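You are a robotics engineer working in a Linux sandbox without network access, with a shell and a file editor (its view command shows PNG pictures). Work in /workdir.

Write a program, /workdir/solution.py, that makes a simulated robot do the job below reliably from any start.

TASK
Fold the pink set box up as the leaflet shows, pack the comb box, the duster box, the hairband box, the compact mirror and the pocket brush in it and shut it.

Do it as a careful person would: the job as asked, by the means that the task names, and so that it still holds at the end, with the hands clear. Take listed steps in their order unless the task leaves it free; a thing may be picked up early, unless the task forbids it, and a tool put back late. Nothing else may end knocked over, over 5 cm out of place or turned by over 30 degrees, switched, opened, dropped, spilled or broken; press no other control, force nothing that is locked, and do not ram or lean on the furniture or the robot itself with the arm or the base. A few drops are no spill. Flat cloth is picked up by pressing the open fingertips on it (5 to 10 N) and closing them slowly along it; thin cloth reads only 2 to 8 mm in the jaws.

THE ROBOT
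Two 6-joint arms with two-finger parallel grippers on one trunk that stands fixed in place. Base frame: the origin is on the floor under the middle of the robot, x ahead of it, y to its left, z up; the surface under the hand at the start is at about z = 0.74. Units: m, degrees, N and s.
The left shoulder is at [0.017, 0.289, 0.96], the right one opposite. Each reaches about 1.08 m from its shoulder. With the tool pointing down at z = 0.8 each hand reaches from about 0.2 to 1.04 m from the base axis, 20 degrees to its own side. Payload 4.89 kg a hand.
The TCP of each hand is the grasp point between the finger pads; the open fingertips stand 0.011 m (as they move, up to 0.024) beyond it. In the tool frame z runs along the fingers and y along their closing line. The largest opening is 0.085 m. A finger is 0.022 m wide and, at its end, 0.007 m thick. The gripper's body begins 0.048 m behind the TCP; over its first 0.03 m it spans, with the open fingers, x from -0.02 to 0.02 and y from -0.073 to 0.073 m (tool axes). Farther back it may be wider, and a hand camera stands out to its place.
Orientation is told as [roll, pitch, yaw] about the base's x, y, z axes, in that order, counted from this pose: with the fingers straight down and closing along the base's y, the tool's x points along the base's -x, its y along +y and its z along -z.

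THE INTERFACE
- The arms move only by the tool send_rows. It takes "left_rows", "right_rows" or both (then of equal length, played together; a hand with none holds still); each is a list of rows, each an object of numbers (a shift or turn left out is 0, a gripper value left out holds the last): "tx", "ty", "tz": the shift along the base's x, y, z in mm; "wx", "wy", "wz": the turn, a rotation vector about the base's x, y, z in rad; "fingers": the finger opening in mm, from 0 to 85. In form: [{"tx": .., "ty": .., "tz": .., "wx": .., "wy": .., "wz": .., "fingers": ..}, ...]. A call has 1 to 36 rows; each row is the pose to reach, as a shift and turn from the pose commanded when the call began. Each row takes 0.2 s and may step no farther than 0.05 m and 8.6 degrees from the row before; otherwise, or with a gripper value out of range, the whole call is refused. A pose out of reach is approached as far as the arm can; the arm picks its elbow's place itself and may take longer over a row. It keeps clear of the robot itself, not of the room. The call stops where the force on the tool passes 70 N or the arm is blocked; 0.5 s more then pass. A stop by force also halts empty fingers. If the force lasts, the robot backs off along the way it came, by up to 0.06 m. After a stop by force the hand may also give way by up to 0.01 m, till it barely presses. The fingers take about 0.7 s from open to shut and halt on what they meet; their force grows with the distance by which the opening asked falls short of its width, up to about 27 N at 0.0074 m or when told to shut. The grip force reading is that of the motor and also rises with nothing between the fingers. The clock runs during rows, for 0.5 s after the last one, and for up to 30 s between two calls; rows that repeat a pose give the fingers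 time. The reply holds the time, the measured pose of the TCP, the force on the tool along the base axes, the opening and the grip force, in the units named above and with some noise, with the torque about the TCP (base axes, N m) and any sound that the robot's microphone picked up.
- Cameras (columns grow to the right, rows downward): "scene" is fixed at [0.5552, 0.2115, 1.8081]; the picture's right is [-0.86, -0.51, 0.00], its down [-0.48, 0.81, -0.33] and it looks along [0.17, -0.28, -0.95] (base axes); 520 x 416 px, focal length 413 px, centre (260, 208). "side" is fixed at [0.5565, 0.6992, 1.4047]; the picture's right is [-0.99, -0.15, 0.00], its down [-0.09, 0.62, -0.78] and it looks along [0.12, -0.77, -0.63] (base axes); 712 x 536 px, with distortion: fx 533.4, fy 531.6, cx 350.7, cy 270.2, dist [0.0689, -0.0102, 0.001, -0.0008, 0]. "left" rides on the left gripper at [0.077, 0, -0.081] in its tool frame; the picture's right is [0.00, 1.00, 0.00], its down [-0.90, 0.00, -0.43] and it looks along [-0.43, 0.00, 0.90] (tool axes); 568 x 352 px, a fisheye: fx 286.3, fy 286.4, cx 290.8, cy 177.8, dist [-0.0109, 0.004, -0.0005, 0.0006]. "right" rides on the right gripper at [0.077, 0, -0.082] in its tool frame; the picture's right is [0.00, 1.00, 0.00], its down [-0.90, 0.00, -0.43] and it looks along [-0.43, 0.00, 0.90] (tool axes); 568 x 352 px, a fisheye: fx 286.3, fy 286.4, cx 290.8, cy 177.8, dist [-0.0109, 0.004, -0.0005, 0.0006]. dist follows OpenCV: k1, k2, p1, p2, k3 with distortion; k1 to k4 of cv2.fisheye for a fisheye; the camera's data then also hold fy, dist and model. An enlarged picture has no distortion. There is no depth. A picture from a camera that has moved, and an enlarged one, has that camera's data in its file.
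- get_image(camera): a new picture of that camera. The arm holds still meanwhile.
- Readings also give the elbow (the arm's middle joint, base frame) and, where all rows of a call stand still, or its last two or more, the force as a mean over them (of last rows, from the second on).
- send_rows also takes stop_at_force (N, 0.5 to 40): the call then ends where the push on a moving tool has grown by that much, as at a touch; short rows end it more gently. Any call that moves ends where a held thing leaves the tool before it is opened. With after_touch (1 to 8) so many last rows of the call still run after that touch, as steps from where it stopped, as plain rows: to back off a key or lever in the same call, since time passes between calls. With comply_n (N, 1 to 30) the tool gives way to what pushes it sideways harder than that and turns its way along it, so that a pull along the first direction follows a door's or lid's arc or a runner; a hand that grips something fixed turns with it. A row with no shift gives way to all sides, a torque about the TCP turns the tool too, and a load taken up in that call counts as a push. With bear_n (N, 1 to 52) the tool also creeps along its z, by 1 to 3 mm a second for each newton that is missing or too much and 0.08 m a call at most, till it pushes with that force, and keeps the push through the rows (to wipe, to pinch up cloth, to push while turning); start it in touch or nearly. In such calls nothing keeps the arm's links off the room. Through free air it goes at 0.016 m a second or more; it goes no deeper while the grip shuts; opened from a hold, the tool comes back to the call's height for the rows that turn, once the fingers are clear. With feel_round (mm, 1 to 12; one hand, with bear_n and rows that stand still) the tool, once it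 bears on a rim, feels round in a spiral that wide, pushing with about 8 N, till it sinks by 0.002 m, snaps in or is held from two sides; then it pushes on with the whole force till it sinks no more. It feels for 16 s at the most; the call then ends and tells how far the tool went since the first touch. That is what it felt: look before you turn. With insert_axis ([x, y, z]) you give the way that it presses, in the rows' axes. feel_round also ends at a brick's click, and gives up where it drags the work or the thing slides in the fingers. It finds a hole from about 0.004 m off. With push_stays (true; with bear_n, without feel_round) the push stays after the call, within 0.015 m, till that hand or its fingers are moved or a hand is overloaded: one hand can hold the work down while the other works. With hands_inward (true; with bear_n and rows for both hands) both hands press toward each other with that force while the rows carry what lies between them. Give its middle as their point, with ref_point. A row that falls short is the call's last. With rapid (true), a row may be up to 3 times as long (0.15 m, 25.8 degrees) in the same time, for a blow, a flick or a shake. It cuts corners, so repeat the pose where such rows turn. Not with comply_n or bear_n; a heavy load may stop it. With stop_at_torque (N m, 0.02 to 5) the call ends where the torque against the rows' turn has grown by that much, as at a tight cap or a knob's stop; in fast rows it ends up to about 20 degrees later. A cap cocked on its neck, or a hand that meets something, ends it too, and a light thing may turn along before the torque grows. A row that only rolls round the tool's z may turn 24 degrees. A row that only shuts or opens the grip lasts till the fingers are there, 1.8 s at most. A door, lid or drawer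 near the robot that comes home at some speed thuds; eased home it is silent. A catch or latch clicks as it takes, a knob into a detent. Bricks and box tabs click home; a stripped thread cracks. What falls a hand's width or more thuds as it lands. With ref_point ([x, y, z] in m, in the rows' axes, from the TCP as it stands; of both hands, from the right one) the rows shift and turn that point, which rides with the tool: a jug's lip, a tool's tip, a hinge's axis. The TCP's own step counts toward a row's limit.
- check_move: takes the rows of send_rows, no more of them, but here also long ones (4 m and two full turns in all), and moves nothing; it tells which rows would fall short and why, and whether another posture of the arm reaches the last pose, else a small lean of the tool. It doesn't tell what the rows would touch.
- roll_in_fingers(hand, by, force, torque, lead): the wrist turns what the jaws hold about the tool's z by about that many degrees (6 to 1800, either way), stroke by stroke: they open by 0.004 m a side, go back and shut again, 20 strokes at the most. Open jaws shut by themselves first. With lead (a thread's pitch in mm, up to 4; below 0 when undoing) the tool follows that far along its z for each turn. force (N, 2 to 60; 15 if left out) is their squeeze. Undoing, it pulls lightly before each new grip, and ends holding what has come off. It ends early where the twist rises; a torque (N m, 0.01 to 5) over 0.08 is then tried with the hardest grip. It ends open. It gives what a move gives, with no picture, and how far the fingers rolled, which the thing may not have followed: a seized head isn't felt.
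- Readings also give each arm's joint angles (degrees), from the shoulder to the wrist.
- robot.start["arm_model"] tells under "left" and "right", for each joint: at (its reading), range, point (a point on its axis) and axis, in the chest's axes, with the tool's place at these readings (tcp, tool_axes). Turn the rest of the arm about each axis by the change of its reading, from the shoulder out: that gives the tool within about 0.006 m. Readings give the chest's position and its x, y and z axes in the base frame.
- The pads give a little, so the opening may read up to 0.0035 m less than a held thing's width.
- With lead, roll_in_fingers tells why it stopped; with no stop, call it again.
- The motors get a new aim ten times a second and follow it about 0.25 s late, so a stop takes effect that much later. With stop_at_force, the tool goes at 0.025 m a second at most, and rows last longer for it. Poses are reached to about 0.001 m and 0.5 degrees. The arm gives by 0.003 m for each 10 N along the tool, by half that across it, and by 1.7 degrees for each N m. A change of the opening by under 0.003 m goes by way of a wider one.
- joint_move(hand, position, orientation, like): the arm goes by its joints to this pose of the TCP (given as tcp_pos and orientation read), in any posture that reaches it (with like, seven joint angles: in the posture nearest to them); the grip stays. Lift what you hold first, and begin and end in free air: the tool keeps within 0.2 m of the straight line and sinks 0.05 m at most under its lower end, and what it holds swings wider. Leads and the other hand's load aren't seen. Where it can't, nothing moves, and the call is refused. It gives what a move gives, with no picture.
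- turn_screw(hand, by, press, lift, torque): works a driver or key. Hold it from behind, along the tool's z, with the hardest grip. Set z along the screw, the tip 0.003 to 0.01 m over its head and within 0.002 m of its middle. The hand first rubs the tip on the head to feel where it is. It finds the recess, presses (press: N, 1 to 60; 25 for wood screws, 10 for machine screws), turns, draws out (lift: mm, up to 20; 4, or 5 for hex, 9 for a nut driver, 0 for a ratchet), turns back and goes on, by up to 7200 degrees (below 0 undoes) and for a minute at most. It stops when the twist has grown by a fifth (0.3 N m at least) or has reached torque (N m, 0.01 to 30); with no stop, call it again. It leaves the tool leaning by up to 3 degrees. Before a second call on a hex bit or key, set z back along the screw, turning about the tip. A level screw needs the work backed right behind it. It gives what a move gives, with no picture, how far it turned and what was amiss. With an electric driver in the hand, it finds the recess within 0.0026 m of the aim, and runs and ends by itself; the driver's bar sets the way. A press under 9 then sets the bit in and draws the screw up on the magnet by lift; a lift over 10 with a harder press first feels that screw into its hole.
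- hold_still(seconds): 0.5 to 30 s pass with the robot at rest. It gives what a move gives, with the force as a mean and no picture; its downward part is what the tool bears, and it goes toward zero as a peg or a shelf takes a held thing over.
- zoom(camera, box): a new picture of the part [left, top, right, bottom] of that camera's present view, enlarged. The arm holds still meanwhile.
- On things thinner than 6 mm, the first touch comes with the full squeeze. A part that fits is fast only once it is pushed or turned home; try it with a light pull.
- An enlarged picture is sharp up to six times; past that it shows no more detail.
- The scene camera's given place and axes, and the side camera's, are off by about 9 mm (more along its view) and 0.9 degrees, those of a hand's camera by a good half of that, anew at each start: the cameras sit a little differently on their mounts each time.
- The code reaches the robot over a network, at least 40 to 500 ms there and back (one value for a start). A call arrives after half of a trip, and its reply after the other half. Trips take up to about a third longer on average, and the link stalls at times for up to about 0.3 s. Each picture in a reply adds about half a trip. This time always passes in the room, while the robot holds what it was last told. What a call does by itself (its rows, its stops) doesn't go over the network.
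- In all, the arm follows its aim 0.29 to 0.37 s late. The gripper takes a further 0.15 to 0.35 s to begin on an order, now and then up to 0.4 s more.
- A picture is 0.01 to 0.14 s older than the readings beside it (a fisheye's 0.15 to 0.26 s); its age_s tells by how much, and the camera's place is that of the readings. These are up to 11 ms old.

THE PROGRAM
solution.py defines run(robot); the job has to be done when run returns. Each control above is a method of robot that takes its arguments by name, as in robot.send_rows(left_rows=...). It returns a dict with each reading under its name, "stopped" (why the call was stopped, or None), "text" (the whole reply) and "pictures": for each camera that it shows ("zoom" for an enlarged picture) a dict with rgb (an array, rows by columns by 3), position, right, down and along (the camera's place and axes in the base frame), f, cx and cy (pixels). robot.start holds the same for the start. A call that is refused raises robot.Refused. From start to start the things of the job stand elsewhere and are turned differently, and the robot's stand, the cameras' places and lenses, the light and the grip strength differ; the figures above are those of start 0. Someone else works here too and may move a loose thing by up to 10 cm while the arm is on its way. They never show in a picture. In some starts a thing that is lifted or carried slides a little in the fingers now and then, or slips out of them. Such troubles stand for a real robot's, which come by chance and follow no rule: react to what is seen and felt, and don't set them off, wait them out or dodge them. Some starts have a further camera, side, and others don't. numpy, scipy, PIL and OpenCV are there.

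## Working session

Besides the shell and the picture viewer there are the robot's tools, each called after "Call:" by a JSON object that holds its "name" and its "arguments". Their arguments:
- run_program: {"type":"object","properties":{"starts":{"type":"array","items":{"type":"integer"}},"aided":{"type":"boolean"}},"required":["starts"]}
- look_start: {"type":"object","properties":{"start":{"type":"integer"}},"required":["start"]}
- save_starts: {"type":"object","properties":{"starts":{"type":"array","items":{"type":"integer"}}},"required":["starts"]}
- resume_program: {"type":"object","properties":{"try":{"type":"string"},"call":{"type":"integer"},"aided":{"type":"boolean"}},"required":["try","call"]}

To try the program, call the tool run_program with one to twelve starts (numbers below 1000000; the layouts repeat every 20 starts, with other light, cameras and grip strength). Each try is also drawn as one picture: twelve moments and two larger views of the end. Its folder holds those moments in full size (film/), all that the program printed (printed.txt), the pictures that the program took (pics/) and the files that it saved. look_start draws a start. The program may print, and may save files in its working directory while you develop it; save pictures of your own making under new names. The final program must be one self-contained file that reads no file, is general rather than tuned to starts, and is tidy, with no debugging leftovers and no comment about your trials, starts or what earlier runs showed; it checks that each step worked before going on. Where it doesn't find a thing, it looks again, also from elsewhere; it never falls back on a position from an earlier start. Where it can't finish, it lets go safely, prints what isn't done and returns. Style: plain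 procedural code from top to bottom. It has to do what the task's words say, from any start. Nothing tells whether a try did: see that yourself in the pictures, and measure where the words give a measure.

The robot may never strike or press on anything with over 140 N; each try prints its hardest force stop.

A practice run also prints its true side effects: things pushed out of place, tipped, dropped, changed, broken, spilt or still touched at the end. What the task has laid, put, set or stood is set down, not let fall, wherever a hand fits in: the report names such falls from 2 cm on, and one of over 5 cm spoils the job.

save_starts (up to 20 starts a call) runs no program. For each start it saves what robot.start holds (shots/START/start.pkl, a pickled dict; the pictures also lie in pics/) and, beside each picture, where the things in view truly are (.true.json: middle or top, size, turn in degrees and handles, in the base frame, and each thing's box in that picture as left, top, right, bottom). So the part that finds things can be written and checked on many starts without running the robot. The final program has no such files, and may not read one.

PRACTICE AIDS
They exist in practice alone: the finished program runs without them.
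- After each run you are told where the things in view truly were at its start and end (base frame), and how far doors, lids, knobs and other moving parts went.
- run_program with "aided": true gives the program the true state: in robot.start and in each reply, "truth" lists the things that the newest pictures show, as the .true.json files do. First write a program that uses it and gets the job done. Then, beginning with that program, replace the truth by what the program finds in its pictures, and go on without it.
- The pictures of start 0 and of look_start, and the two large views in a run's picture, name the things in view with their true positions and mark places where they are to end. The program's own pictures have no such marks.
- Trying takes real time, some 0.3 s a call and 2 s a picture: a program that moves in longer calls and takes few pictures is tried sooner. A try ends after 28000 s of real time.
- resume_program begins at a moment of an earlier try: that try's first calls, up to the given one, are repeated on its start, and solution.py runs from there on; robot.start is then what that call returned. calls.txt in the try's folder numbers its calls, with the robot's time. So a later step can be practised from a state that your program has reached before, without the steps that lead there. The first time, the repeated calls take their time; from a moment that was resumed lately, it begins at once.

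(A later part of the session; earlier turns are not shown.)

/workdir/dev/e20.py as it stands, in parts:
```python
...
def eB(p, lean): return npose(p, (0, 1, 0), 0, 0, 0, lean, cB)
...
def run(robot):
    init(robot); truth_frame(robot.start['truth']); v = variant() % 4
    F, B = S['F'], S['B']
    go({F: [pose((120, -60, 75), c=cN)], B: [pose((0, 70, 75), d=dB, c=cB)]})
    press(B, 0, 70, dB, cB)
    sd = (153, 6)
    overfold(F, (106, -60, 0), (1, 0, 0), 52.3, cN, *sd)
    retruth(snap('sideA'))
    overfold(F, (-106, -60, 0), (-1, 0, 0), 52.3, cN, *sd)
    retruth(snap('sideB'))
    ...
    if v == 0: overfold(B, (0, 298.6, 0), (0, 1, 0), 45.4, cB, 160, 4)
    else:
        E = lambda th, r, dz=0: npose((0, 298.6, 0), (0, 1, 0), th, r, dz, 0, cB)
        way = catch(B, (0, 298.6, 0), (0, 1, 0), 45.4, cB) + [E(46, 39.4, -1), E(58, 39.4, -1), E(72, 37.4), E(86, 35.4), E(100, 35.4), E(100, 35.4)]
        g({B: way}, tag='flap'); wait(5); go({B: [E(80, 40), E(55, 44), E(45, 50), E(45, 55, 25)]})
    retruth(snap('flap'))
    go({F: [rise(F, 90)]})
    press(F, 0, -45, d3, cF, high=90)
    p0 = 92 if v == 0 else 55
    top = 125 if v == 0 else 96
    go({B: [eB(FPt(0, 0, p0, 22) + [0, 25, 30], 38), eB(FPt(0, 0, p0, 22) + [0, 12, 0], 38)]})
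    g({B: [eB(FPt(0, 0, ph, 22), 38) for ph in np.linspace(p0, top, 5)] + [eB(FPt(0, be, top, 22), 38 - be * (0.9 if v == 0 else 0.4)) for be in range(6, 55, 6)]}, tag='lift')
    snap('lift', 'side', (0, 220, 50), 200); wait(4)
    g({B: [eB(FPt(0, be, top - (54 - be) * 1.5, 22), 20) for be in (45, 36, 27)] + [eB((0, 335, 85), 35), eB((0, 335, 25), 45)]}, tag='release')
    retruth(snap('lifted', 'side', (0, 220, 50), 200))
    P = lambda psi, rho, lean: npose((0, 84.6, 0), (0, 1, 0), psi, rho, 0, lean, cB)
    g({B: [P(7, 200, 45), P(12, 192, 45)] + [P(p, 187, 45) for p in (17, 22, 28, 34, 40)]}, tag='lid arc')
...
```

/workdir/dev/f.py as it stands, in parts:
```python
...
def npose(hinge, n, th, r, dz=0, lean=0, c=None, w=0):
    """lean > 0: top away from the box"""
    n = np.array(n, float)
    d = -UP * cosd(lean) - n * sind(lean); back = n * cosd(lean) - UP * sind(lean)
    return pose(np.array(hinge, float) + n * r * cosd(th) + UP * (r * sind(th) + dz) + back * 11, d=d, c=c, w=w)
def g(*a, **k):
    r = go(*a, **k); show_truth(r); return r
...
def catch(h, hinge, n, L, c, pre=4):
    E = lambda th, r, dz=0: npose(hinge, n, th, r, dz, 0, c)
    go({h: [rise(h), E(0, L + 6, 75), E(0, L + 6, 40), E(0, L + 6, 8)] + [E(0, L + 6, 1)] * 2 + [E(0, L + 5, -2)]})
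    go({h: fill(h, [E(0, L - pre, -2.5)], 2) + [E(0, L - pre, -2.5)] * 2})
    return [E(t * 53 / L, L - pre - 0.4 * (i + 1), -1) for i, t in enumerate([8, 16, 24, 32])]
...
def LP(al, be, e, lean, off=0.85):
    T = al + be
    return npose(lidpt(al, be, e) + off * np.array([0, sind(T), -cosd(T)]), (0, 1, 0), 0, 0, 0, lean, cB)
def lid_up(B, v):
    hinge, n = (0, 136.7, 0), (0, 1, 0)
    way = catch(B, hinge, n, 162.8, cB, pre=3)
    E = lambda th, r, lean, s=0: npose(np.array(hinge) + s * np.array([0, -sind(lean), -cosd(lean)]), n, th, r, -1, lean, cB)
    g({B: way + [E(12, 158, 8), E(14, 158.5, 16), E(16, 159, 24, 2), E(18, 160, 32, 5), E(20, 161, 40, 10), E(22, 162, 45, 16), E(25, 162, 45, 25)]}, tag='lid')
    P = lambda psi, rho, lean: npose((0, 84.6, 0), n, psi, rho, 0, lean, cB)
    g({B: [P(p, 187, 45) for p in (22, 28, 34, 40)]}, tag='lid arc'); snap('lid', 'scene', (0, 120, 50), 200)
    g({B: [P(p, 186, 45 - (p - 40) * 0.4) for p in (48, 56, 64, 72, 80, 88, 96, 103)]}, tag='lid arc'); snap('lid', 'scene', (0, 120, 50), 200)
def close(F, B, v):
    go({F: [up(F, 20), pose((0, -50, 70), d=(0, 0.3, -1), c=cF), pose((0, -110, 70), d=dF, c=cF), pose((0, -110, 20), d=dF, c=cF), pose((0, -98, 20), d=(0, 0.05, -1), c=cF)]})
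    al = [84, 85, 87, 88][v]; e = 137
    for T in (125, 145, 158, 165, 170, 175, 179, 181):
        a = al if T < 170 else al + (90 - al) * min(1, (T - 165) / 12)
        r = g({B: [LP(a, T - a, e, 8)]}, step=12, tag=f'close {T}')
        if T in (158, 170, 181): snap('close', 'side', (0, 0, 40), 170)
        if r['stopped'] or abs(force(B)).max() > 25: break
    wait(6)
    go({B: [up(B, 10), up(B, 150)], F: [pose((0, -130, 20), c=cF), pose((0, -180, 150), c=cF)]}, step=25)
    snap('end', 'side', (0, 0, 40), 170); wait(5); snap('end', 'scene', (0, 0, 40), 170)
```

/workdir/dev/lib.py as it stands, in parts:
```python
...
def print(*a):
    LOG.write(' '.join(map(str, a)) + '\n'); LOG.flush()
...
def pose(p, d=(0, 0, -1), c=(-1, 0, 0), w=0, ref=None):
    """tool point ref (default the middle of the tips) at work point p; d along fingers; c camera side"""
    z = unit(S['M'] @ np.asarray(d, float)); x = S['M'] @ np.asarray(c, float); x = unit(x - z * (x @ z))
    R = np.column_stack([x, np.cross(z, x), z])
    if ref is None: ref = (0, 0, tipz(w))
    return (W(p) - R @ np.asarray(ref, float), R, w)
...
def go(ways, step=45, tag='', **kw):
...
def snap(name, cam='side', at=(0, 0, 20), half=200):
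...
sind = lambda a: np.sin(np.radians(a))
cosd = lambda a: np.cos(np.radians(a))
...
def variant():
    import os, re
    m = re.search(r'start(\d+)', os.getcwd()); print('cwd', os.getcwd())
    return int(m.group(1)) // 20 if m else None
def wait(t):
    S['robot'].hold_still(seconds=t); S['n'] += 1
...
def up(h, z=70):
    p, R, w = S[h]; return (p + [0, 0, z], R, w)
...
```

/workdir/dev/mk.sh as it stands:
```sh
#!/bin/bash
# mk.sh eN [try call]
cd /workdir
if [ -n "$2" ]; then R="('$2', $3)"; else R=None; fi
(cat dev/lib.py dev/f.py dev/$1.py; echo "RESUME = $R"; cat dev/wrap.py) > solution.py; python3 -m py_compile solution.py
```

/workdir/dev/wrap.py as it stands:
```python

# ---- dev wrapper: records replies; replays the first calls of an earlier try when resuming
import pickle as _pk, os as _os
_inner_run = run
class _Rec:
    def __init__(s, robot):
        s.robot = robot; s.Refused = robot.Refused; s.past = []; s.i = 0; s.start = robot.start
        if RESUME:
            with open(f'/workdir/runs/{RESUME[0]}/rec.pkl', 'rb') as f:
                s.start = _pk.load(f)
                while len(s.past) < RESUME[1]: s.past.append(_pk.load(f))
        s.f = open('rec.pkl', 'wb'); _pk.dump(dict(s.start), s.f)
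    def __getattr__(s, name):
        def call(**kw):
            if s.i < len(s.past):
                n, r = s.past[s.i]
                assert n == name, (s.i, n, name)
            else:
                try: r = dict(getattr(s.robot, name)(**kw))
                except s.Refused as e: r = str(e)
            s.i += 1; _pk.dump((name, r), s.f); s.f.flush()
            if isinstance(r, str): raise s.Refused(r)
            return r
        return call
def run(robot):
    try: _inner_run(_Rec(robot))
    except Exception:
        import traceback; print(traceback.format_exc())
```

Call:
{"name": "run_program", "arguments": {"starts": [11,31,51,71], "aided": true}}

```text
start 11: the program ran to its end; ended at 265 s after 103 calls; force stops 0; side effects: none; picture: runs/027_start11/film.png
truly, at the start (base frame, m): pink set box middle [0.679, 0.159, 0.741], turned 162.0 degrees; comb box middle [0.719, -0.364, 0.748], turned 169.0 degrees; pink set box inside top [0.679, 0.158, 0.742], turned 162.0 degrees; duster box middle [0.506, -0.296, 0.753], turned 103.0 degrees; hairband box middle [0.805, -0.23, 0.751], turned -42.0 degrees; compact mirror middle [0.568, 0.443, 0.748], turned 58.0 degrees; pocket brush middle [0.7, 0.472, 0.752], turned -32.0 degrees; pink set box inner wall middle [0.732, 0.318, 0.741], turned to -0.0 degrees (shut 90.0, open 0.0); pink set box wall top middle [0.723, 0.291, 0.741], turned to -0.0 degrees (shut 90.0, open 0.0); pink set box right front ear middle [0.59, 0.307, 0.741], turned to -0.0 degrees (shut 90.0, open 0.0); pink set box lid flap middle [0.578, -0.145, 0.741], turned to 0.0 degrees (shut 90.0, open 0.0); pink set box front wall middle [0.714, 0.264, 0.741], turned to -0.0 degrees (shut 90.0,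 open 0.0); pink set box lid middle [0.61, -0.047, 0.741], turned to 0.0 degrees (shut 90.0, open 0.0); pink set box right lid wing middle [0.492, -0.012, 0.741], turned to 0.0 degrees (shut 90.0, open 0.0); pink set box left front ear middle [0.84, 0.223, 0.741], turned to -0.0 degrees (shut 90.0, open 0.0); pink set box left lid wing middle [0.726, -0.09, 0.741], turned to 0.0 degrees (shut 90.0, open 0.0)
truly, at the end (base frame, m): pink set box middle [0.674, 0.133, 0.741], turned 162.0 degrees; comb box middle [0.719, -0.364, 0.748], turned 169.0 degrees; pink set box inside top [0.674, 0.132, 0.742], turned 162.0 degrees; duster box middle [0.506, -0.296, 0.753], turned 103.0 degrees; hairband box middle [0.805, -0.23, 0.751], turned -42.0 degrees; compact mirror middle [0.568, 0.443, 0.748], turned 58.0 degrees; pocket brush middle [0.7, 0.472, 0.752], turned -32.0 degrees; pink set box inner wall middle [0.711, 0.247, 0.792], turned to 57.9 degrees (shut 90.0, open 0.0); pink set box wall top middle [0.715, 0.258, 0.768], turned to 32.9 degrees (shut 90.0, open 0.0); pink set box right front ear middle [0.626, 0.241, 0.769], turned to 78.2 degrees (shut 90.0, open 0.0); pink set box left front ear middle [0.777, 0.192, 0.769], turned to 78.2 degrees (shut 90.0, open 0.0); pink set box front wall middle [0.707, 0.235, 0.754], turned to 28.6 degrees (shut 90.0, open 0.0); pink set box right back ear middle [0.572, 0.078, 0.769], turned to 86.7 degrees (shut 90.0, open 0.0); pink set box left back ear middle [0.725, 0.028, 0.769], turned to 85.8 degrees (shut 90.0, open 0.0); pink set box back wall middle [0.64, 0.029, 0.75], turned to 19.3 degrees (shut 90.0, open 0.0); pink set box lid middle [0.61, -0.064, 0.793], turned to 5.9 degrees (shut 90.0, open 0.0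)
truly, parts that move: pink set box inner wall turns from 90 (shut) to 0 (open) degrees: -0 at the start, -0 to 121.3 on the way, 57.9 at the end; pink set box wall top turns from 90 (shut) to 0 (open) degrees: -0 at the start, -0 to 73.4 on the way, 32.9 at the end; pink set box right front ear turns from 90 (shut) to 0 (open) degrees: -0 at the start, -25.2 to 138.6 on the way, 78.2 at the end; pink set box lid flap turns from 90 (shut) to 0 (open) degrees: 0 at the start, -8.1 to 97.3 on the way, 18.5 at the end; pink set box front wall turns from 90 (shut) to 0 (open) degrees: -0 at the start, -0 to 90.7 on the way, 28.6 at the end; pink set box lid turns from 90 (shut) to 0 (open) degrees: 0 at the start, -0.2 to 25.8 on the way, 5.9 at the end; pink set box right lid wing turns from 90 (shut) to 0 (open) degrees: 0 at the start, 0 to 6.6 on the way, 6.6 at the end; pink set box left front ear turns from 90 (shut) to 0 (open) degrees: -0 at the start, -27.7 to 138.8 on the way, 78.2 at the end

start 31: the program ran to its end; ended at 268 s after 103 calls; force stops 0; side effects: none; picture: runs/027_start31/film.png
truly, at the start (base frame, m): pink set box middle [0.679, 0.159, 0.741], turned 162.0 degrees; comb box middle [0.719, -0.364, 0.748], turned 169.0 degrees; pink set box inside top [0.679, 0.158, 0.742], turned 162.0 degrees; duster box middle [0.506, -0.296, 0.753], turned 103.0 degrees; hairband box middle [0.805, -0.23, 0.751], turned -42.0 degrees; compact mirror middle [0.568, 0.443, 0.748], turned 58.0 degrees; pocket brush middle [0.7, 0.472, 0.752], turned -32.0 degrees; pink set box lid flap middle [0.578, -0.145, 0.741], turned to 0.0 degrees (shut 90.0, open 0.0); pink set box inner wall middle [0.732, 0.318, 0.741],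 turned to -0.0 degrees (shut 90.0, open 0.0); pink set box left lid wing middle [0.726, -0.09, 0.741], turned to 0.0 degrees (shut 90.0, open 0.0); pink set box wall top middle [0.723, 0.291, 0.741], turned to -0.0 degrees (shut 90.0, open 0.0); pink set box lid middle [0.61, -0.047, 0.741], turned to 0.0 degrees (shut 90.0, open 0.0); pink set box front wall middle [0.714, 0.264, 0.741], turned to -0.0 degrees (shut 90.0, open 0.0); pink set box right front ear middle [0.59, 0.307, 0.741], turned to -0.0 degrees (shut 90.0, open 0.0); pink set box right side middle [0.554, 0.201, 0.741], turned to 0.0 degrees (shut 90.0, open 0.0); pink set box right lid wing middle [0.492, -0.012, 0.741], turned to 0.0 degrees (shut 90.0, open 0.0)
truly, at the end (base frame, m): pink set box middle [0.672, 0.134, 0.741], turned 161.0 degrees; comb box middle [0.719, -0.364, 0.748], turned 169.0 degrees; pink set box inside top [0.671, 0.133, 0.742], turned 161.0 degrees; duster box middle [0.506, -0.296, 0.753], turned 103.0 degrees; hairband box middle [0.805, -0.23, 0.751], turned -42.0 degrees; compact mirror middle [0.568, 0.443, 0.748], turned 58.0 degrees; pocket brush middle [0.7, 0.472, 0.752], turned -32.0 degrees; pink set box inner wall middle [0.712, 0.25, 0.791], turned to 58.4 degrees (shut 90.0, open 0.0); pink set box wall top middle [0.715, 0.259, 0.765], turned to 30.6 degrees (shut 90.0, open 0.0); pink set box right front ear middle [0.626, 0.244, 0.769], turned to 76.6 degrees (shut 90.0, open 0.0); pink set box left front ear middle [0.776, 0.191, 0.769], turned to 77.9 degrees (shut 90.0, open 0.0); pink set box left back ear middle [0.72, 0.028, 0.769], turned to 85.3 degrees (shut 90.0, open 0.0); pink set box right back ear middle [0.568, 0.081, 0.769], turned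 to 86.2 degrees (shut 90.0, open 0.0); pink set box front wall middle [0.707, 0.236, 0.752], turned to 25.5 degrees (shut 90.0, open 0.0); pink set box back wall middle [0.636, 0.031, 0.751], turned to 23.5 degrees (shut 90.0, open 0.0); pink set box lid middle [0.604, -0.062, 0.792], turned to -1.9 degrees (shut 90.0, open 0.0)
truly, parts that move: pink set box lid flap turns from 90 (shut) to 0 (open) degrees: 0 at the start, -6.3 to 101.2 on the way, 21.2 at the end; pink set box inner wall turns from 90 (shut) to 0 (open) degrees: -0 at the start, -0 to 121.9 on the way, 58.4 at the end; pink set box left lid wing turns from 90 (shut) to 0 (open) degrees: 0 at the start, 0 to 162.3 on the way, 93.7 at the end; pink set box wall top turns from 90 (shut) to 0 (open) degrees: -0 at the start, -0 to 73.3 on the way, 30.6 at the end; pink set box lid turns from 90 (shut) to 0 (open) degrees: 0 at the start, -1.9 to 10.9 on the way, -1.9 at the end; pink set box front wall turns from 90 (shut) to 0 (open) degrees: -0 at the start, -0 to 90.8 on the way, 25.5 at the end; pink set box right front ear turns from 90 (shut) to 0 (open) degrees: -0 at the start, -27.7 to 135.7 on the way, 76.6 at the end; pink set box right side turns from 90 (shut) to 0 (open) degrees: 0 at the start, 0 to 150.1 on the way, 85.7 at the end

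start 51: the program ran to its end; ended at 248 s after 97 calls; force stops 0; side effects: none; picture: runs/027_start51/film.png
truly, at the start (base frame, m): pink set box middle [0.679, 0.159, 0.741], turned 162.0 degrees; comb box middle [0.719, -0.364, 0.748], turned 169.0 degrees; pink set box inside top [0.679, 0.158, 0.742], turned 162.0 degrees; duster box middle [0.506, -0.296, 0.753], turned 103.0 degrees; hairband box middle [0.805, -0.23, 0.751], turned -42.0 degrees; compact mirror middle [0.568, 0.443, 0.748], turned 58.0 degrees; pocket brush middle [0.7, 0.472, 0.752], turned -32.0 degrees; pink set box right front ear middle [0.59, 0.307, 0.741], turned to -0.0 degrees (shut 90.0, open 0.0); pink set box inner wall middle [0.732, 0.318, 0.741], turned to -0.0 degrees (shut 90.0, open 0.0); pink set box wall top middle [0.723, 0.291, 0.741], turned to -0.0 degrees (shut 90.0, open 0.0); pink set box front wall middle [0.714, 0.264, 0.741], turned to -0.0 degrees (shut 90.0, open 0.0); pink set box lid flap middle [0.578, -0.145, 0.741], turned to 0.0 degrees (shut 90.0, open 0.0); pink set box right side middle [0.554, 0.201, 0.741], turned to 0.0 degrees (shut 90.0, open 0.0); pink set box left lid wing middle [0.726, -0.09, 0.741], turned to 0.0 degrees (shut 90.0, open 0.0); pink set box lid middle [0.61, -0.047, 0.741], turned to 0.0 degrees (shut 90.0, open 0.0); pink set box left front ear middle [0.84, 0.223, 0.741], turned to -0.0 degrees (shut 90.0, open 0.0)
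truly, at the end (base frame, m): pink set box middle [0.673, 0.13, 0.741], turned 163.0 degrees; comb box middle [0.719, -0.364, 0.748], turned 169.0 degrees; pink set box inside top [0.673, 0.129, 0.742], turned 163.0 degrees; duster box middle [0.506, -0.296, 0.753], turned 103.0 degrees; hairband box middle [0.805, -0.23, 0.751], turned -42.0 degrees; compact mirror middle [0.568, 0.443, 0.748], turned 58.0 degrees; pocket brush middle [0.7, 0.472, 0.752], turned -32.0 degrees; pink set box inner wall middle [0.709, 0.246, 0.793], turned to 56.2 degrees (shut 90.0, open 0.0); pink set box wall top middle [0.712, 0.256, 0.768], turned to 30.1 degrees (shut 90.0, open 0.0); pink set box left front ear middle [0.777, 0.191, 0.77], turned to 77.1 degrees (shut 90.0, open 0.0); pink set box right front ear middle [0.623, 0.238, 0.77], turned to 77.5 degrees (shut 90.0, open 0.0); pink set box front wall middle [0.705, 0.233, 0.754], turned to 28.8 degrees (shut 90.0, open 0.0); pink set box left back ear middle [0.727, 0.026, 0.77], turned to 86.6 degrees (shut 90.0, open 0.0); pink set box right back ear middle [0.572, 0.075, 0.769], turned to 88.6 degrees (shut 90.0, open 0.0); pink set box back wall middle [0.641, 0.026, 0.751], turned to 22.5 degrees (shut 90.0, open 0.0); pink set box left side middle [0.778, 0.098, 0.767], turned to 82.2 degrees (shut 90.0, open 0.0)
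truly, parts that move: pink set box right front ear turns from 90 (shut) to 0 (open) degrees: -0 at the start, -30.1 to 137.9 on the way, 77.5 at the end; pink set box inner wall turns from 90 (shut) to 0 (open) degrees: -0 at the start, -0 to 120.7 on the way, 56.2 at the end; pink set box wall top turns from 90 (shut) to 0 (open) degrees: -0 at the start, -0 to 73.3 on the way, 30.1 at the end; pink set box front wall turns from 90 (shut) to 0 (open) degrees: -0 at the start, -0 to 90.8 on the way, 28.8 at the end; pink set box lid flap turns from 90 (shut) to 0 (open) degrees: 0 at the start, -5.6 to 100.7 on the way, 21.9 at the end; pink set box right side turns from 90 (shut) to 0 (open) degrees: 0 at the start, 0 to 150.6 on the way, 84.1 at the end; pink set box left lid wing turns from 90 (shut) to 0 (open) degrees: 0 at the start, 0 to 161.3 on the way, 93 at the end; pink set box lid turns from 90 (shut) to 0 (open) degrees: 0 at the start, -0.9 to 9.7 on the way, -0.9 at the end

start 71: the program ran to its end; ended at 264 s after 103 calls; force stops 0; side effects: none; picture: runs/027_start71/film.png
truly, at the start (base frame, m): pink set box middle [0.679, 0.159, 0.741], turned 162.0 degrees; comb box middle [0.719, -0.364, 0.748], turned 169.0 degrees; pink set box inside top [0.679, 0.158, 0.742], turned 162.0 degrees; duster box middle [0.506, -0.296, 0.753], turned 103.0 degrees; hairband box middle [0.805, -0.23, 0.751], turned -42.0 degrees; compact mirror middle [0.568, 0.443, 0.748], turned 58.0 degrees; pocket brush middle [0.7, 0.472, 0.752], turned -32.0 degrees; pink set box lid flap middle [0.578, -0.145, 0.741], turned to 0.0 degrees (shut 90.0, open 0.0); pink set box left lid wing middle [0.726, -0.09, 0.741], turned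 to 0.0 degrees (shut 90.0, open 0.0); pink set box lid middle [0.61, -0.047, 0.741], turned to 0.0 degrees (shut 90.0, open 0.0); pink set box right front ear middle [0.59, 0.307, 0.741], turned to -0.0 degrees (shut 90.0, open 0.0); pink set box wall top middle [0.723, 0.291, 0.741], turned to -0.0 degrees (shut 90.0, open 0.0); pink set box inner wall middle [0.732, 0.318, 0.741], turned to -0.0 degrees (shut 90.0, open 0.0); pink set box front wall middle [0.714, 0.264, 0.741], turned to -0.0 degrees (shut 90.0, open 0.0); pink set box right side middle [0.554, 0.201, 0.741], turned to 0.0 degrees (shut 90.0, open 0.0); pink set box left back ear middle [0.769, 0.013, 0.741], turned to 0.0 degrees (shut 90.0, open 0.0)
truly, at the end (base frame, m): pink set box middle [0.675, 0.134, 0.741], turned 161.0 degrees; comb box middle [0.719, -0.364, 0.748], turned 169.0 degrees; pink set box inside top [0.674, 0.133, 0.742], turned 161.0 degrees; duster box middle [0.506, -0.296, 0.753], turned 103.0 degrees; hairband box middle [0.805, -0.23, 0.751], turned -42.0 degrees; compact mirror middle [0.568, 0.443, 0.748], turned 58.0 degrees; pocket brush middle [0.7, 0.472, 0.752], turned -32.0 degrees; pink set box inner wall middle [0.714, 0.25, 0.793], turned to 56.8 degrees (shut 90.0, open 0.0); pink set box wall top middle [0.717, 0.259, 0.768], turned to 30.4 degrees (shut 90.0, open 0.0); pink set box right front ear middle [0.628, 0.244, 0.769], turned to 77.7 degrees (shut 90.0, open 0.0); pink set box left front ear middle [0.779, 0.193, 0.769], turned to 77.3 degrees (shut 90.0, open 0.0); pink set box front wall middle [0.709, 0.236, 0.754], turned to 28.7 degrees (shut 90.0, open 0.0); pink set box left back ear middle [0.724, 0.029, 0.769], turned to 85.3 degrees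 (shut 90.0, open 0.0); pink set box right back ear middle [0.571, 0.081, 0.769], turned to 85.9 degrees (shut 90.0, open 0.0); pink set box back wall middle [0.64, 0.032, 0.752], turned to 24.5 degrees (shut 90.0, open 0.0); pink set box lid middle [0.608, -0.061, 0.794], turned to -2.0 degrees (shut 90.0, open 0.0)
truly, parts that move: pink set box lid flap turns from 90 (shut) to 0 (open) degrees: 0 at the start, -4.8 to 99.2 on the way, 22.3 at the end; pink set box left lid wing turns from 90 (shut) to 0 (open) degrees: 0 at the start, 0 to 160.3 on the way, 92.7 at the end; pink set box lid turns from 90 (shut) to 0 (open) degrees: 0 at the start, -2 to 7.2 on the way, -2 at the end; pink set box right front ear turns from 90 (shut) to 0 (open) degrees: -0 at the start, -27.7 to 137.7 on the way, 77.7 at the end; pink set box wall top turns from 90 (shut) to 0 (open) degrees: -0 at the start, -0 to 73.4 on the way, 30.4 at the end; pink set box inner wall turns from 90 (shut) to 0 (open) degrees: -0 at the start, -0 to 122 on the way, 56.8 at the end; pink set box front wall turns from 90 (shut) to 0 (open) degrees: -0 at the start, -0 to 91 on the way, 28.7 at the end; pink set box right side turns from 90 (shut) to 0 (open) degrees: 0 at the start, 0 to 150.1 on the way, 85.2 at the end
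```

```bash
cd /workdir; for s in 11 31 51 71; do python3 dev/lg.py 027_start$s | awk '/=====/{print} /snap ears/{p=1} p' | grep -v " ear \| over w.*wing\|snap [a-zA-Z]* | $" | sed 's/w=0.[0-9] //g; s/t=[0-9.]* //' | cut -c1-150; done
```

```text
===== 027_start11
[21] snap ears | lfear=78 lside=86
[24] arc Fl=[ 0.5 -0.3 1.4] Fr=[ 1.5 0.6 18.8] | iwall=56 wtop=10 fwall=86 lfear=89 rfear=89 lside=81
[25] top Fl=[-0.5 -0.9 6.5] Fr=[ 1.7 1.8 18. ] | iwall=81 wtop=7 fwall=88
[26] slide Fl=[-0.2 -2.4 3.6] Fr=[ 1.4 1.7 17.9] | wtop=11 fwall=91 lfear=92 rfear=92
[27] down Fl=[-2.7 2.7 13.2] Fr=[ 2. 1.8 16.6] | iwall=97 wtop=8 lfear=90 rfear=90
[28] down Fl=[-4.4 10.2 17.9] Fr=[ 1.8 0.7 16.7] | iwall=105 wtop=12 lside=84
[29] down Fl=[-2.7 16.7 20.2] Fr=[ 2. -0.6 17.8] | iwall=111 wtop=21
[30] down Fl=[-3.3 17.9 14.3] Fr=[ 2.7 -0.6 18.2] | iwall=114 wtop=34 lside=86
[31] down Fl=[1.1 8.8 8.1] Fr=[ 1. -1.6 17.2] | wtop=48 iwall=117
[32] down Fl=[0.3 3.1 2.4] Fr=[ 1.2 0.5 17.7] | wtop=57 iwall=121 lside=88
[33] engage -3 Fl=[-7.9 3.4 18.6] Fr=[ 2.2 -0.2 16.6] | iwall=104 wtop=73 rside=89
[34] latch Fl=[-0.2 11.3 7.4] Fr=[ 1.4 -0.3 17.4] | iwall=108
[35] engage -6 Fl=[1.5 5.7 3.5] Fr=[ 0.9 -3.7 17.3] | box=(-1,-3,161.0,t0) wtop=64
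[36] latch Fl=[-0.7 7.5 4.8] Fr=[ 1. -3.7 17. ] | box=(-1,-3,161.0,t0) iwall=112
[37] engage 0 Fl=[0.2 4.8 1.9] Fr=[ 0.5 -4.4 16.8] | box=(-1,-4,161.0,t0) iwall=115 wtop=62
[38] latch Fl=[-0.9 7.3 3.6] Fr=[ 1. -4.4 16.8] | box=(-1,-4,161.0,t0)
[39] engage -3 Fl=[-4.1 2.3 16.8] Fr=[ 0.9 -5.6 16.3] | box=(-1,-4,161.0,t0) iwall=104 wtop=73
[40] latch Fl=[ 0.4 10. 6.3] Fr=[ 0.5 -5.2 16.8] | box=(-1,-4,161.0,t0) iwall=106
[41] off Fl=[-0.2 0.2 -0.4] Fr=[-0.4 -5.1 17. ] | box=(-1,-4,161.0,t0) iwall=70 fwall=51 wtop=40 lfear=87 rfear=86
[50] snap backears | box=(-0,-4,161.0,t0) lbear=86
[66] flap Fl=[ 2.2 -6. 16.4] Fr=[-1.2 0.7 0.7] | box=(-1,-2,162.0,t0) lflap=97
[69] snap flap | box=(-1,-2,162.0,t0) lflap=55
[73] pinch w=1.9 Fl=[-6. 0.6 22.6] Fr=[-0.2 1.3 0.8] | lflap=90 iwall=73 fwall=48 rfear=84 rside=86 lside=86
[74] raise w=1.9 Fl=[-5.3 0.8 22. ] Fr=[ 3.3 0.4 -0.8] | lflap=-8 lid=18
[82] snap stop | box=(1,31,162.0,t0) lflap=18 iwall=79 wtop=45 fwall=16 lfear=78 rfear=78 lid=6
[84] up Fl=[-0.2 -0.8 0.9] Fr=[0.2 0.3 0.9] | fwall=17 bwall=19
[85] down Fl=[-0.1 -1.1 1.7] Fr=[-0. 0.2 -0.3] | 
[88] tuck 66 62 Fl=[ 0.3 -0.7 -0.1] Fr=[-0.3 -0.1 0.2] | iwall=69 wtop=41 fwall=28
[89] tuck 66 76 Fl=[ 0.1 0.1 -0.6] Fr=[ 0.7 -0.2 0.1] | 
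[90] tuck 66 90 Fl=[ 0.4 -0.9 -0.3] Fr=[ 0.5 0.5 -0.3] | 
[91] tuck 66 106 Fl=[-0.5 -0.6 -0.2] Fr=[-0.6 -0.1 0.5] | 
[92] tuck 72 105 Fl=[-0.1 -0.5 0.9] Fr=[-0.1 -0.3 -1. ] | 
[93] tuck 77 101 Fl=[0.1 0.7 0.4] Fr=[-0.1 -0.1 0.2] | iwall=71 fwall=23
[94] tuck 80 97 Fl=[-0.2 -0.4 0.3] Fr=[ 0.3 -0.2 0.4] | 
[96] over Fl=[ 0.3 0. -0.1] Fr=[-0.3 0.5 -0.4] | iwall=58 wtop=33 fwall=29
[97] home Fl=[ 0.1 -0.3 -0.1] Fr=[0.1 0.3 0. ] | 

===== 027_start31
[21] snap ears | lfear=78 lside=86
[24] arc Fl=[ 0.1 -0.1 2.1] Fr=[-1.2 1.9 15.2] | iwall=52 wtop=11 fwall=88 rfear=89 lfear=89 rside=80
[25] top Fl=[0.9 0.4 1.5] Fr=[-0.4 1.3 15.9] | iwall=79
[26] slide Fl=[-0.6 -1.4 4. ] Fr=[-0.4 1.7 16.4] | fwall=91 lfear=92 rfear=92 lside=82
[27] down Fl=[-3.4 2. 10.4] Fr=[ 1. 1.8 15.1] | iwall=99 wtop=9 lfear=90 rfear=90
[28] down Fl=[-4.5 9.9 15.8] Fr=[ 1.6 0.3 15.8] | iwall=106 wtop=13 lside=84
[29] down Fl=[-4.9 15.5 19.9] Fr=[ 1.3 -0. 14.5] | iwall=112 wtop=22
[30] down Fl=[-3.3 13.5 15.2] Fr=[ 1.1 -1. 16.3] | iwall=115 wtop=36 lside=86
[31] down Fl=[0. 8.1 7.2] Fr=[ 1.6 0.3 16. ] | wtop=50 iwall=117
[32] down Fl=[1.1 2.3 1.5] Fr=[ 0.5 0.2 16.5] | wtop=56 iwall=122 lside=88
[33] engage -3 Fl=[-1.7 2.1 18.7] Fr=[ 1.2 0.2 15.6] | iwall=105 wtop=73
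[34] latch Fl=[0.1 9.7 5.7] Fr=[ 0.5 -0. 15.5] | iwall=108 wtop=71
[35] engage -6 Fl=[-0.7 3.9 2.9] Fr=[ 0.1 -3.2 15.3] | box=(-1,-3,161.0,t0) iwall=111 wtop=60
[36] latch Fl=[0.7 5.9 3.5] Fr=[ 0.4 -3.9 15.6] | box=(-1,-3,161.0,t0) iwall=115 wtop=62
[37] engage 0 Fl=[0.1 3.4 2. ] Fr=[-0.2 -4.2 15. ] | box=(-1,-4,162.0,t0)
[38] latch Fl=[0.4 6.8 3.8] Fr=[ 0.1 -4.4 15.2] | box=(-1,-4,162.0,t0)
[39] engage -3 Fl=[-0.2 2.7 1.8] Fr=[ 1. -5.9 13.8] | box=(-1,-5,161.0,t0) wtop=60
[40] latch Fl=[0.6 5.2 3.5] Fr=[ 1.3 -6.1 14.1] | box=(-1,-5,161.0,t0) wtop=62
[41] off Fl=[-0.5 -0.3 0.4] Fr=[ 1.6 -4.8 14.1] | box=(-1,-5,161.0,t0) iwall=70 fwall=51 wtop=37 rfear=86 lfear=86 rside=88
[50] snap backears | box=(0,-5,161.0,t0) lbear=85
[63] snap wingB | rlwing=93
[66] flap Fl=[-0.8 -0.8 18.7] Fr=[0.9 1.7 0.5] | lflap=101
[69] snap flap | lflap=57
[73] pinch w=1.9 Fl=[-5.4 2.3 20.6] Fr=[ 0.3 -1.5 0.3] | lflap=89 iwall=74 fwall=48 wtop=39 lside=86
[74] raise w=1.9 Fl=[-4.6 2.1 19.7] Fr=[ 3.7 -0.3 3. ] | lflap=-6 lid=11
[82] snap stop | box=(-1,32,161.0,t0) lflap=21 iwall=83 wtop=44 fwall=13 rfear=77 lfear=78 lid=-2
[84] up Fl=[-1. -0.6 0.7] Fr=[-0.3 -0.1 -0.4] | bwall=24
[85] down Fl=[ 0.2 -0.1 1.4] Fr=[-0. 0.2 0.6] | 
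[88] tuck 66 62 Fl=[-0.3 0.9 -0.2] Fr=[-0.1 -0.1 0.1] | iwall=70 wtop=38 fwall=26
[89] tuck 66 76 Fl=[-0.3 0.3 -0.2] Fr=[0.1 0.1 0.2] | 
[90] tuck 66 90 Fl=[0.3 0.1 0.9] Fr=[-0.5 -0.3 -0.6] | 
[91] tuck 66 106 Fl=[-0.6 -0.4 -0.7] Fr=[0.4 0.1 0.5] | 
[92] tuck 72 105 Fl=[-0.4 -0.5 -0.1] Fr=[ 0. 0.3 -0.8] | 
[93] tuck 77 101 Fl=[-0.4 -0.8 0.4] Fr=[-0. -0.3 -0.9] | 
[94] tuck 80 97 Fl=[0.4 0.4 0.2] Fr=[-0.2 -0.5 0.7] | 
[96] over Fl=[ 0.5 0.3 -0.9] Fr=[0.3 0.3 0.4] | iwall=58 wtop=31
[97] home Fl=[-0.1 0.4 0.2] Fr=[-0. 0.1 -0.2] | 

===== 027_start51
[21] snap ears | lfear=77
[24] arc Fl=[-0.6 -0.6 0.6] Fr=[ 1.2 1.8 18.6] | iwall=52 wtop=9 fwall=90 rfear=90 lfear=91 lside=80
[25] top Fl=[-0.5 -1.5 3. ] Fr=[ 1. 2.8 19.1] | iwall=80
[26] slide Fl=[-0.3 -1.8 4.1] Fr=[ 0.7 2.5 17.7] | wtop=12 rfear=93 lside=82
[27] down Fl=[-3.2 1.1 10.4] Fr=[ 1. 1.1 18. ] | iwall=100 wtop=9 rfear=90
[28] down Fl=[-3.1 8.3 15.9] Fr=[ 1.7 1.2 17.4] | iwall=107 wtop=14 lside=84
[29] down Fl=[-1.5 15.1 20.8] Fr=[ 1.2 1.1 17.5] | iwall=112 wtop=22
[30] down Fl=[ 0.3 13.6 16. ] Fr=[ 1.8 0.6 17.2] | iwall=115 wtop=36 lside=86
[31] down Fl=[1.6 9.1 6.5] Fr=[ 1.1 0.1 18.9] | wtop=50 iwall=117
[32] down Fl=[0.3 2.1 1.8] Fr=[ 0.5 1.5 18.4] | wtop=58 iwall=121 lside=88
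[33] engage -3 Fl=[-6.1 7.8 20.2] Fr=[ 2.1 -0.7 16.8] | iwall=105 wtop=73
[34] latch Fl=[-4.7 12. 22.7] Fr=[ 0.4 1.3 17.1] | iwall=107
[35] off Fl=[0.7 0.4 0.4] Fr=[ 0.5 -4.8 17.2] | box=(-1,-2,162.0,t0) iwall=69 fwall=51 wtop=38 lfear=86 rfear=87 rside=88
[44] snap backears | box=(-1,-2,162.0,t0) lbear=87 lfear=80 lside=82
[57] snap wingB | rlwing=92
[60] flap Fl=[ 0.7 -1.9 17.7] Fr=[ 0.2 1.4 -0.9] | box=(-0,-0,162.0,t0) lflap=101
[63] snap flap | lflap=57
[67] pinch w=1.7 Fl=[-5.6 0.6 18.6] Fr=[0.1 0.6 1.4] | lflap=90
[68] raise w=1.7 Fl=[-4.8 0.1 19.2] Fr=[-2.2 0.5 2.8] | lflap=-6 lid=10
[74] snap lidrest | bwall=30
[76] snap stop | box=(3,32,163.0,t0) lflap=22 iwall=81 wtop=44 fwall=14 rfear=78 lid=-1 lfear=77
[78] up Fl=[-0.5 -1.4 1.4] Fr=[ 0.6 0.1 -0.1] | iwall=80 fwall=17 bwall=22
[79] down Fl=[0.1 0.4 1.1] Fr=[ 0.2 -0.2 1.4] | box=(-0,2,163.0,t0)
[80] snap close | box=(-0,2,163.0,t0)
[82] tuck 66 62 Fl=[-0.2 -0.4 0.1] Fr=[ 0.4 -0.4 0. ] | box=(-0,2,163.0,t0) iwall=69 wtop=38 fwall=29
[83] tuck 66 76 Fl=[ 0.3 -0.5 0.3] Fr=[ 0.5 -0.7 0. ] | box=(-0,2,163.0,t0)
[84] tuck 66 90 Fl=[-0.3 -0.1 -0.1] Fr=[ 1. -0.5 -0.3] | box=(-0,2,163.0,t0)
[85] tuck 66 106 Fl=[-0.4 -0.1 -0.2] Fr=[-1.1 -0.6 -0.3] | box=(-0,2,163.0,t0)
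[86] tuck 72 105 Fl=[ 0.1 -0.3 -0.2] Fr=[ 0.4 0.8 -0.8] | box=(-0,2,163.0,t0)
[87] tuck 77 101 Fl=[-0.8 0.1 0. ] Fr=[-0.1 -0.6 0.3] | box=(-0,2,163.0,t0) fwall=26
[88] tuck 80 97 Fl=[ 0.5 -0.1 1. ] Fr=[ 0.2 0.6 -1.2] | box=(-0,2,163.0,t0) wtop=37 fwall=24
[89] snap tucked | box=(-0,2,163.0,t0)
[90] over Fl=[ 1.5 -0. -0.7] Fr=[-0.9 -0.6 -0.2] | iwall=56 wtop=30 fwall=29
[91] home Fl=[0.2 0. 0.1] Fr=[ 0.1 -0.1 -0.3] | 

===== 027_start71
[21] snap ears | lfear=77
[24] arc Fl=[0.5 0.5 1.6] Fr=[ 0.2 3. 17.1] | iwall=58 wtop=11 fwall=83 rfear=88 lfear=88 rside=81
[25] top Fl=[-0.4 0.9 7.5] Fr=[ 0.6 2.3 16.2] | iwall=80 wtop=9 fwall=85
[26] slide Fl=[ 0.5 -2.7 5. ] Fr=[ 0.2 3.6 16.6] | wtop=12 fwall=91 rfear=94 lfear=94
[27] down Fl=[-0.8 -0.4 11.1] Fr=[-0.6 3.3 17.3] | iwall=101 rfear=90 lfear=90 rside=83
[28] down Fl=[-8.3 5.9 17.7] Fr=[ 1.2 1.1 15.6] | iwall=108 wtop=15
[29] down Fl=[-7.3 12.4 22.9] Fr=[ 0. 0.9 15.9] | iwall=112 wtop=25 rside=85
[30] down Fl=[-6.7 13.5 17.1] Fr=[ 1. 1.3 15. ] | wtop=40 iwall=115
[31] down Fl=[-0.6 5.8 4.9] Fr=[ 0.6 2.4 16.5] | wtop=54 iwall=118
[32] down Fl=[0.9 3.3 1.9] Fr=[ 0.1 2.3 15.3] | wtop=58 iwall=122 lside=88
[33] engage -3 Fl=[-5.4 5.2 20.4] Fr=[ 2. -1.3 14.8] | iwall=104 wtop=73
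[34] latch Fl=[ 0.8 12.2 7.5] Fr=[ 1.1 -1.5 15.6] | iwall=107
[35] engage -6 Fl=[-0.6 1.1 0.3] Fr=[-0.4 -2.9 15.7] | box=(-0,-5,161.0,t0) iwall=111 wtop=59
[36] latch Fl=[-0.4 2.9 2. ] Fr=[ 0.1 -2.9 15. ] | box=(-0,-5,161.0,t0) iwall=115 wtop=62
[37] engage 0 Fl=[0.3 1. 0.2] Fr=[-0.4 -3.8 15.7] | box=(-0,-6,162.0,t0)
[38] latch Fl=[1.1 2.1 3. ] Fr=[-0.1 -4.2 15.1] | box=(-0,-6,162.0,t0)
[39] engage -3 Fl=[-0.3 2.2 1.3] Fr=[-0.6 -4.4 15.2] | box=(-0,-6,162.0,t0)
[40] latch Fl=[-0.9 1.8 2.4] Fr=[ 0. -3.4 15.1] | box=(-0,-6,162.0,t0)
[41] off Fl=[-0.5 -0.9 -0.3] Fr=[-0.1 -3.9 15.7] | box=(-0,-6,162.0,t0) iwall=70 fwall=51 wtop=38 rfear=87 lfear=86 rside=88
[50] snap backears | box=(0,-6,162.0,t0) lbear=85
[63] snap wingB | rlwing=93
[66] flap Fl=[ 1.2 -1.3 17.8] Fr=[ 1.7 1.4 -0.3] | lflap=99
[69] snap flap | lflap=56
[73] pinch w=2.1 Fl=[-5.9 -0.4 21. ] Fr=[-0.7 0.7 1. ] | lflap=90 iwall=74 fwall=48 wtop=40 lside=86
[74] raise w=2.1 Fl=[-5. 3.1 21.7] Fr=[ 4.6 0.4 -3.6] | lflap=-5 iwall=70 lid=7
[80] snap lidrest | fwall=46
[82] snap stop | box=(-0,31,162.0,t0) lflap=22 iwall=80 wtop=44 fwall=16 rfear=78 lid=-2 lfear=77
[84] up Fl=[ 1.3 -0.6 0.3] Fr=[ 0.7 -0.2 0.3] | box=(-0,2,161.0,t0) bwall=24
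[85] down Fl=[-0.1 0.3 1.2] Fr=[ 0.3 -0.2 0.4] | box=(-0,2,161.0,t0)
[86] snap close | box=(-0,2,161.0,t0)
[88] tuck 66 62 Fl=[0. 0.1 0.5] Fr=[-0.3 -0.1 -0.3] | box=(-0,2,161.0,t0) iwall=70 wtop=39 fwall=29
[89] tuck 66 76 Fl=[-0.3 -0.4 -0.8] Fr=[-0.6 -0. -0.7] | box=(-0,2,161.0,t0)
[90] tuck 66 90 Fl=[ 0.3 0.1 -0.7] Fr=[ 0.4 -0. 0.4] | box=(-0,2,161.0,t0)
[91] tuck 66 106 Fl=[-0.3 -0.5 -0.4] Fr=[-0.3 -0.3 1.2] | box=(-0,2,161.0,t0)
[92] tuck 72 105 Fl=[ 0.3 -0.7 0.1] Fr=[ 0.2 -0.6 0.3] | box=(-0,2,161.0,t0)
[93] tuck 77 101 Fl=[ 0.5 0.4 -0.5] Fr=[-0.4 0.5 -0.3] | box=(-0,2,161.0,t0) fwall=24
[94] tuck 80 97 Fl=[ 0.6 -0.7 0.7] Fr=[-0.2 -0.3 0. ] | box=(-0,2,161.0,t0) fwall=22
[95] snap tucked | box=(-0,2,161.0,t0)
[96] over Fl=[0.8 0.3 0.9] Fr=[ 0.7 0.1 -0.7] | box=(1,2,161.0,t0) iwall=57 wtop=30 fwall=29
[97] home Fl=[ 0.1 -0.1 0. ] Fr=[-0.1 0.1 -0.2] | box=(1,2,161.0,t0)
[98] snap home | box=(1,2,161.0,t0)
[101] snap end | box=(1,2,161.0,t0)
[103] snap end | box=(1,2,161.0,t0)
```

```bash
cd /workdir; cat > dev/lg.py <<'E'
import sys, re, glob
SH = {'pink set box': 'box'}
def short(n):
    w = n.split()
    return {'inner wall': 'iw', 'wall top': 'wt', 'front wall': 'fw', 'back wall': 'bw', 'lid': 'lid', 'lid flap': 'flap'}.get(n) or (w[0][0] + ('s' if 'side' in n else 'w' if 'wing' in n else w[1][0] + 'e'))
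args = sys.argv[1:]; lo = 0; hi = 10 ** 6
while args and args[-1].isdigit() and len(args[-1]) <= 3 and len(args) > 1:
    x = int(args.pop())
    if lo: hi = lo
    lo = x
for a in args:
  for d in sorted(glob.glob(f'/workdir/runs/{a}*' if '_' not in a else f'/workdir/runs/{a}')):
    print('==', d.split('/')[-1]); last = {}; cur = None; out = []; box = None
    for l in open(d + '/log.txt'):
        l = l.rstrip()
        m = re.match(r'\[(\d+)\] (.*)', l)
        if m:
            n = int(m.group(1)); s = m.group(2)
            s = re.sub(r't=\S+ rt=\S+ ', '', s)
            s = re.sub(r'[lr] err=\[[^\]]*\] \S+deg w=(\S+) ', lambda q: '' if float(q.group(1)) < 1 else f'w={q.group(1)} ', s)
            def ff(q):
                v = [float(x) for x in q.group(2).split()]
                return '' if max(map(abs, v)) < 1.5 else f"{q.group(1)}({','.join(f'{x:.0f}' for x in v)})"
            s = re.sub(r'F([lr])=\[([^\]]*)\]', ff, s); s = re.sub(r'\s+', ' ', s)
            cur = [n, s, '', bool(re.search('stop|heard|reach|left the', s))]; out.append(cur)
        elif l.startswith('    truth:') and cur:
            t = l[10:]; b = re.search(r'box=\[([^\]]*)\] yaw=(\S+) tilt=(\S+)', t); ch = []
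            if b:
                v = [float(x) for x in b.group(1).split()]; nb = (round(v[0]), round(v[1]), round(float(b.group(3))))
                if max(map(abs, nb)) > 1 and nb != box: ch.append('box%s' % (nb,))
                box = nb; t = t.replace(b.group(0), '')
            for nme, val in re.findall(r'([a-z ]+)=(-?[\d.]+)', t):
                k = short(nme.strip()); val = float(val)
                if abs(val - last.get(k, 0)) > 1.4: ch.append(f'{k}={val:.0f}'); last[k] = val
            cur[2] = ' '.join(ch); cur[3] = cur[3] or bool(ch)
        elif not l.startswith('cwd') and cur: out.append([cur[0], l[:200], '', True])
    for n, s, ch, show in out:
        if show and lo <= n <= hi: print(n, s, '|', ch)
E
python3 - <<'E'
s=open('/workdir/dev/e20.py').read()
i=s.index("    p0 = 92 if v == 0")
s=s[:i].replace("v = variant() % 4","v = 0")+'''    hinge, n = (0, 136.7, 0), (0, 1, 0)
    way = catch(B, hinge, n, 162.8, cB, pre=3)
    E = lambda th, r, lean, s=0: npose(np.array(hinge) + s * np.array([0, -sind(lean), -cosd(lean)]), n, th, r, -1, lean, cB)
    g({B: way + [E(12, 158, 8), E(14, 158.5, 16), E(16, 159, 24, 2), E(18, 160, 32, 5), E(20, 161, 40, 10), E(22, 162, 45, 16), E(25, 162, 45, 25)]}, tag='lid')
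    g({B: [LP(0, be, 137, 45) for be in (30, 38, 46, 54, 62, 70, 78, 86, 90)]}, tag='arc'); snap('arc', 'side', (0, 100, 50), 200)
    g({B: [LP(0, 90, 100, 40), LP(0, 90, 42, 35)]}, step=12, tag='slide'); snap('slide', 'side', (0, 100, 50), 200)
    g({B: [LP(0, be, 42, 35) for be in (100, 110, 120, 128, 134, 136, 136)]}, step=15, tag='crease')
    snap('crease', 'side', (0, 100, 50), 200); wait(6)
    g({B: [LP(0, be, 42, 40) for be in (120, 100, 80, 60)]}, tag='rel'); snap('rest', 'side', (0, 100, 50), 200)
    stop = lambda y, z: npose((0, y, z), (0, -1, 0), 0, 0, 0, 40, cF)
    go({F: [pose((0, -45, 90), d=d3, c=cF), stop(-100, 90), stop(-100, 35), stop(-86, 35)]})
    go({B: [LP(0, 60, 16, 40)]})
    for A in ((0, 10, 20), (30, 40), (50, 60), (68, 75), (80, 84), (87, 90)):
        r = g({B: [LP(a, 86 - a * 0.95, 16 * max(0, 1 - a / 80) - 1, 35) for a in A]}, tag=f'close {A}')
        if A[-1] in (20, 40, 60, 75, 90): snap('close', 'side', (0, 0, 40), 170)
    wait(6)
    go({B: [eB((0, 100, 60), 30), eB((0, 100, 120), 25), LP(90, 70, 125, 25)]}); snap('left', 'side', (0, 0, 40), 170)
    g({B: [LP(90, be, 125, 25) for be in (80, 86, 90, 92, 92, 92)]}, tag='home')
    snap('home', 'scene', (0, 0, 40), 170); wait(8)
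    go({B: [up(B, 10), up(B, 150)], F: [stop(-130, 45), stop(-180, 150)]}, step=25)
    snap('end', 'side', (0, 0, 40), 170); wait(20); snap('end', 'scene', (0, 0, 40), 170)
'''
open('/workdir/dev/e22.py','w').write(s)
E
grep -n "^\[6[3-6]\]" runs/026_start11/log.txt | cut -c1-80; dev/mk.sh e22 026_start11 65
```

```text
81:[63] snap flap
83:[64] t=166.5 rt=408  l err=[1.3 0.7 0.6] 0.2deg w=0.3 Fl=[-0.2 -0.3 -0.2] Fr=
84:[65] t=169.6 rt=412 hold l err=[-0.1  1.7  8.5] 0.2deg w=0.3 Fl=[-8.1  3.4 19
85:[66] t=171.8 rt=416  r err=[ 1.1 -1.3  0.5] 0.1deg w=0.0 Fl=[-8.   3.9 21.8] 
```

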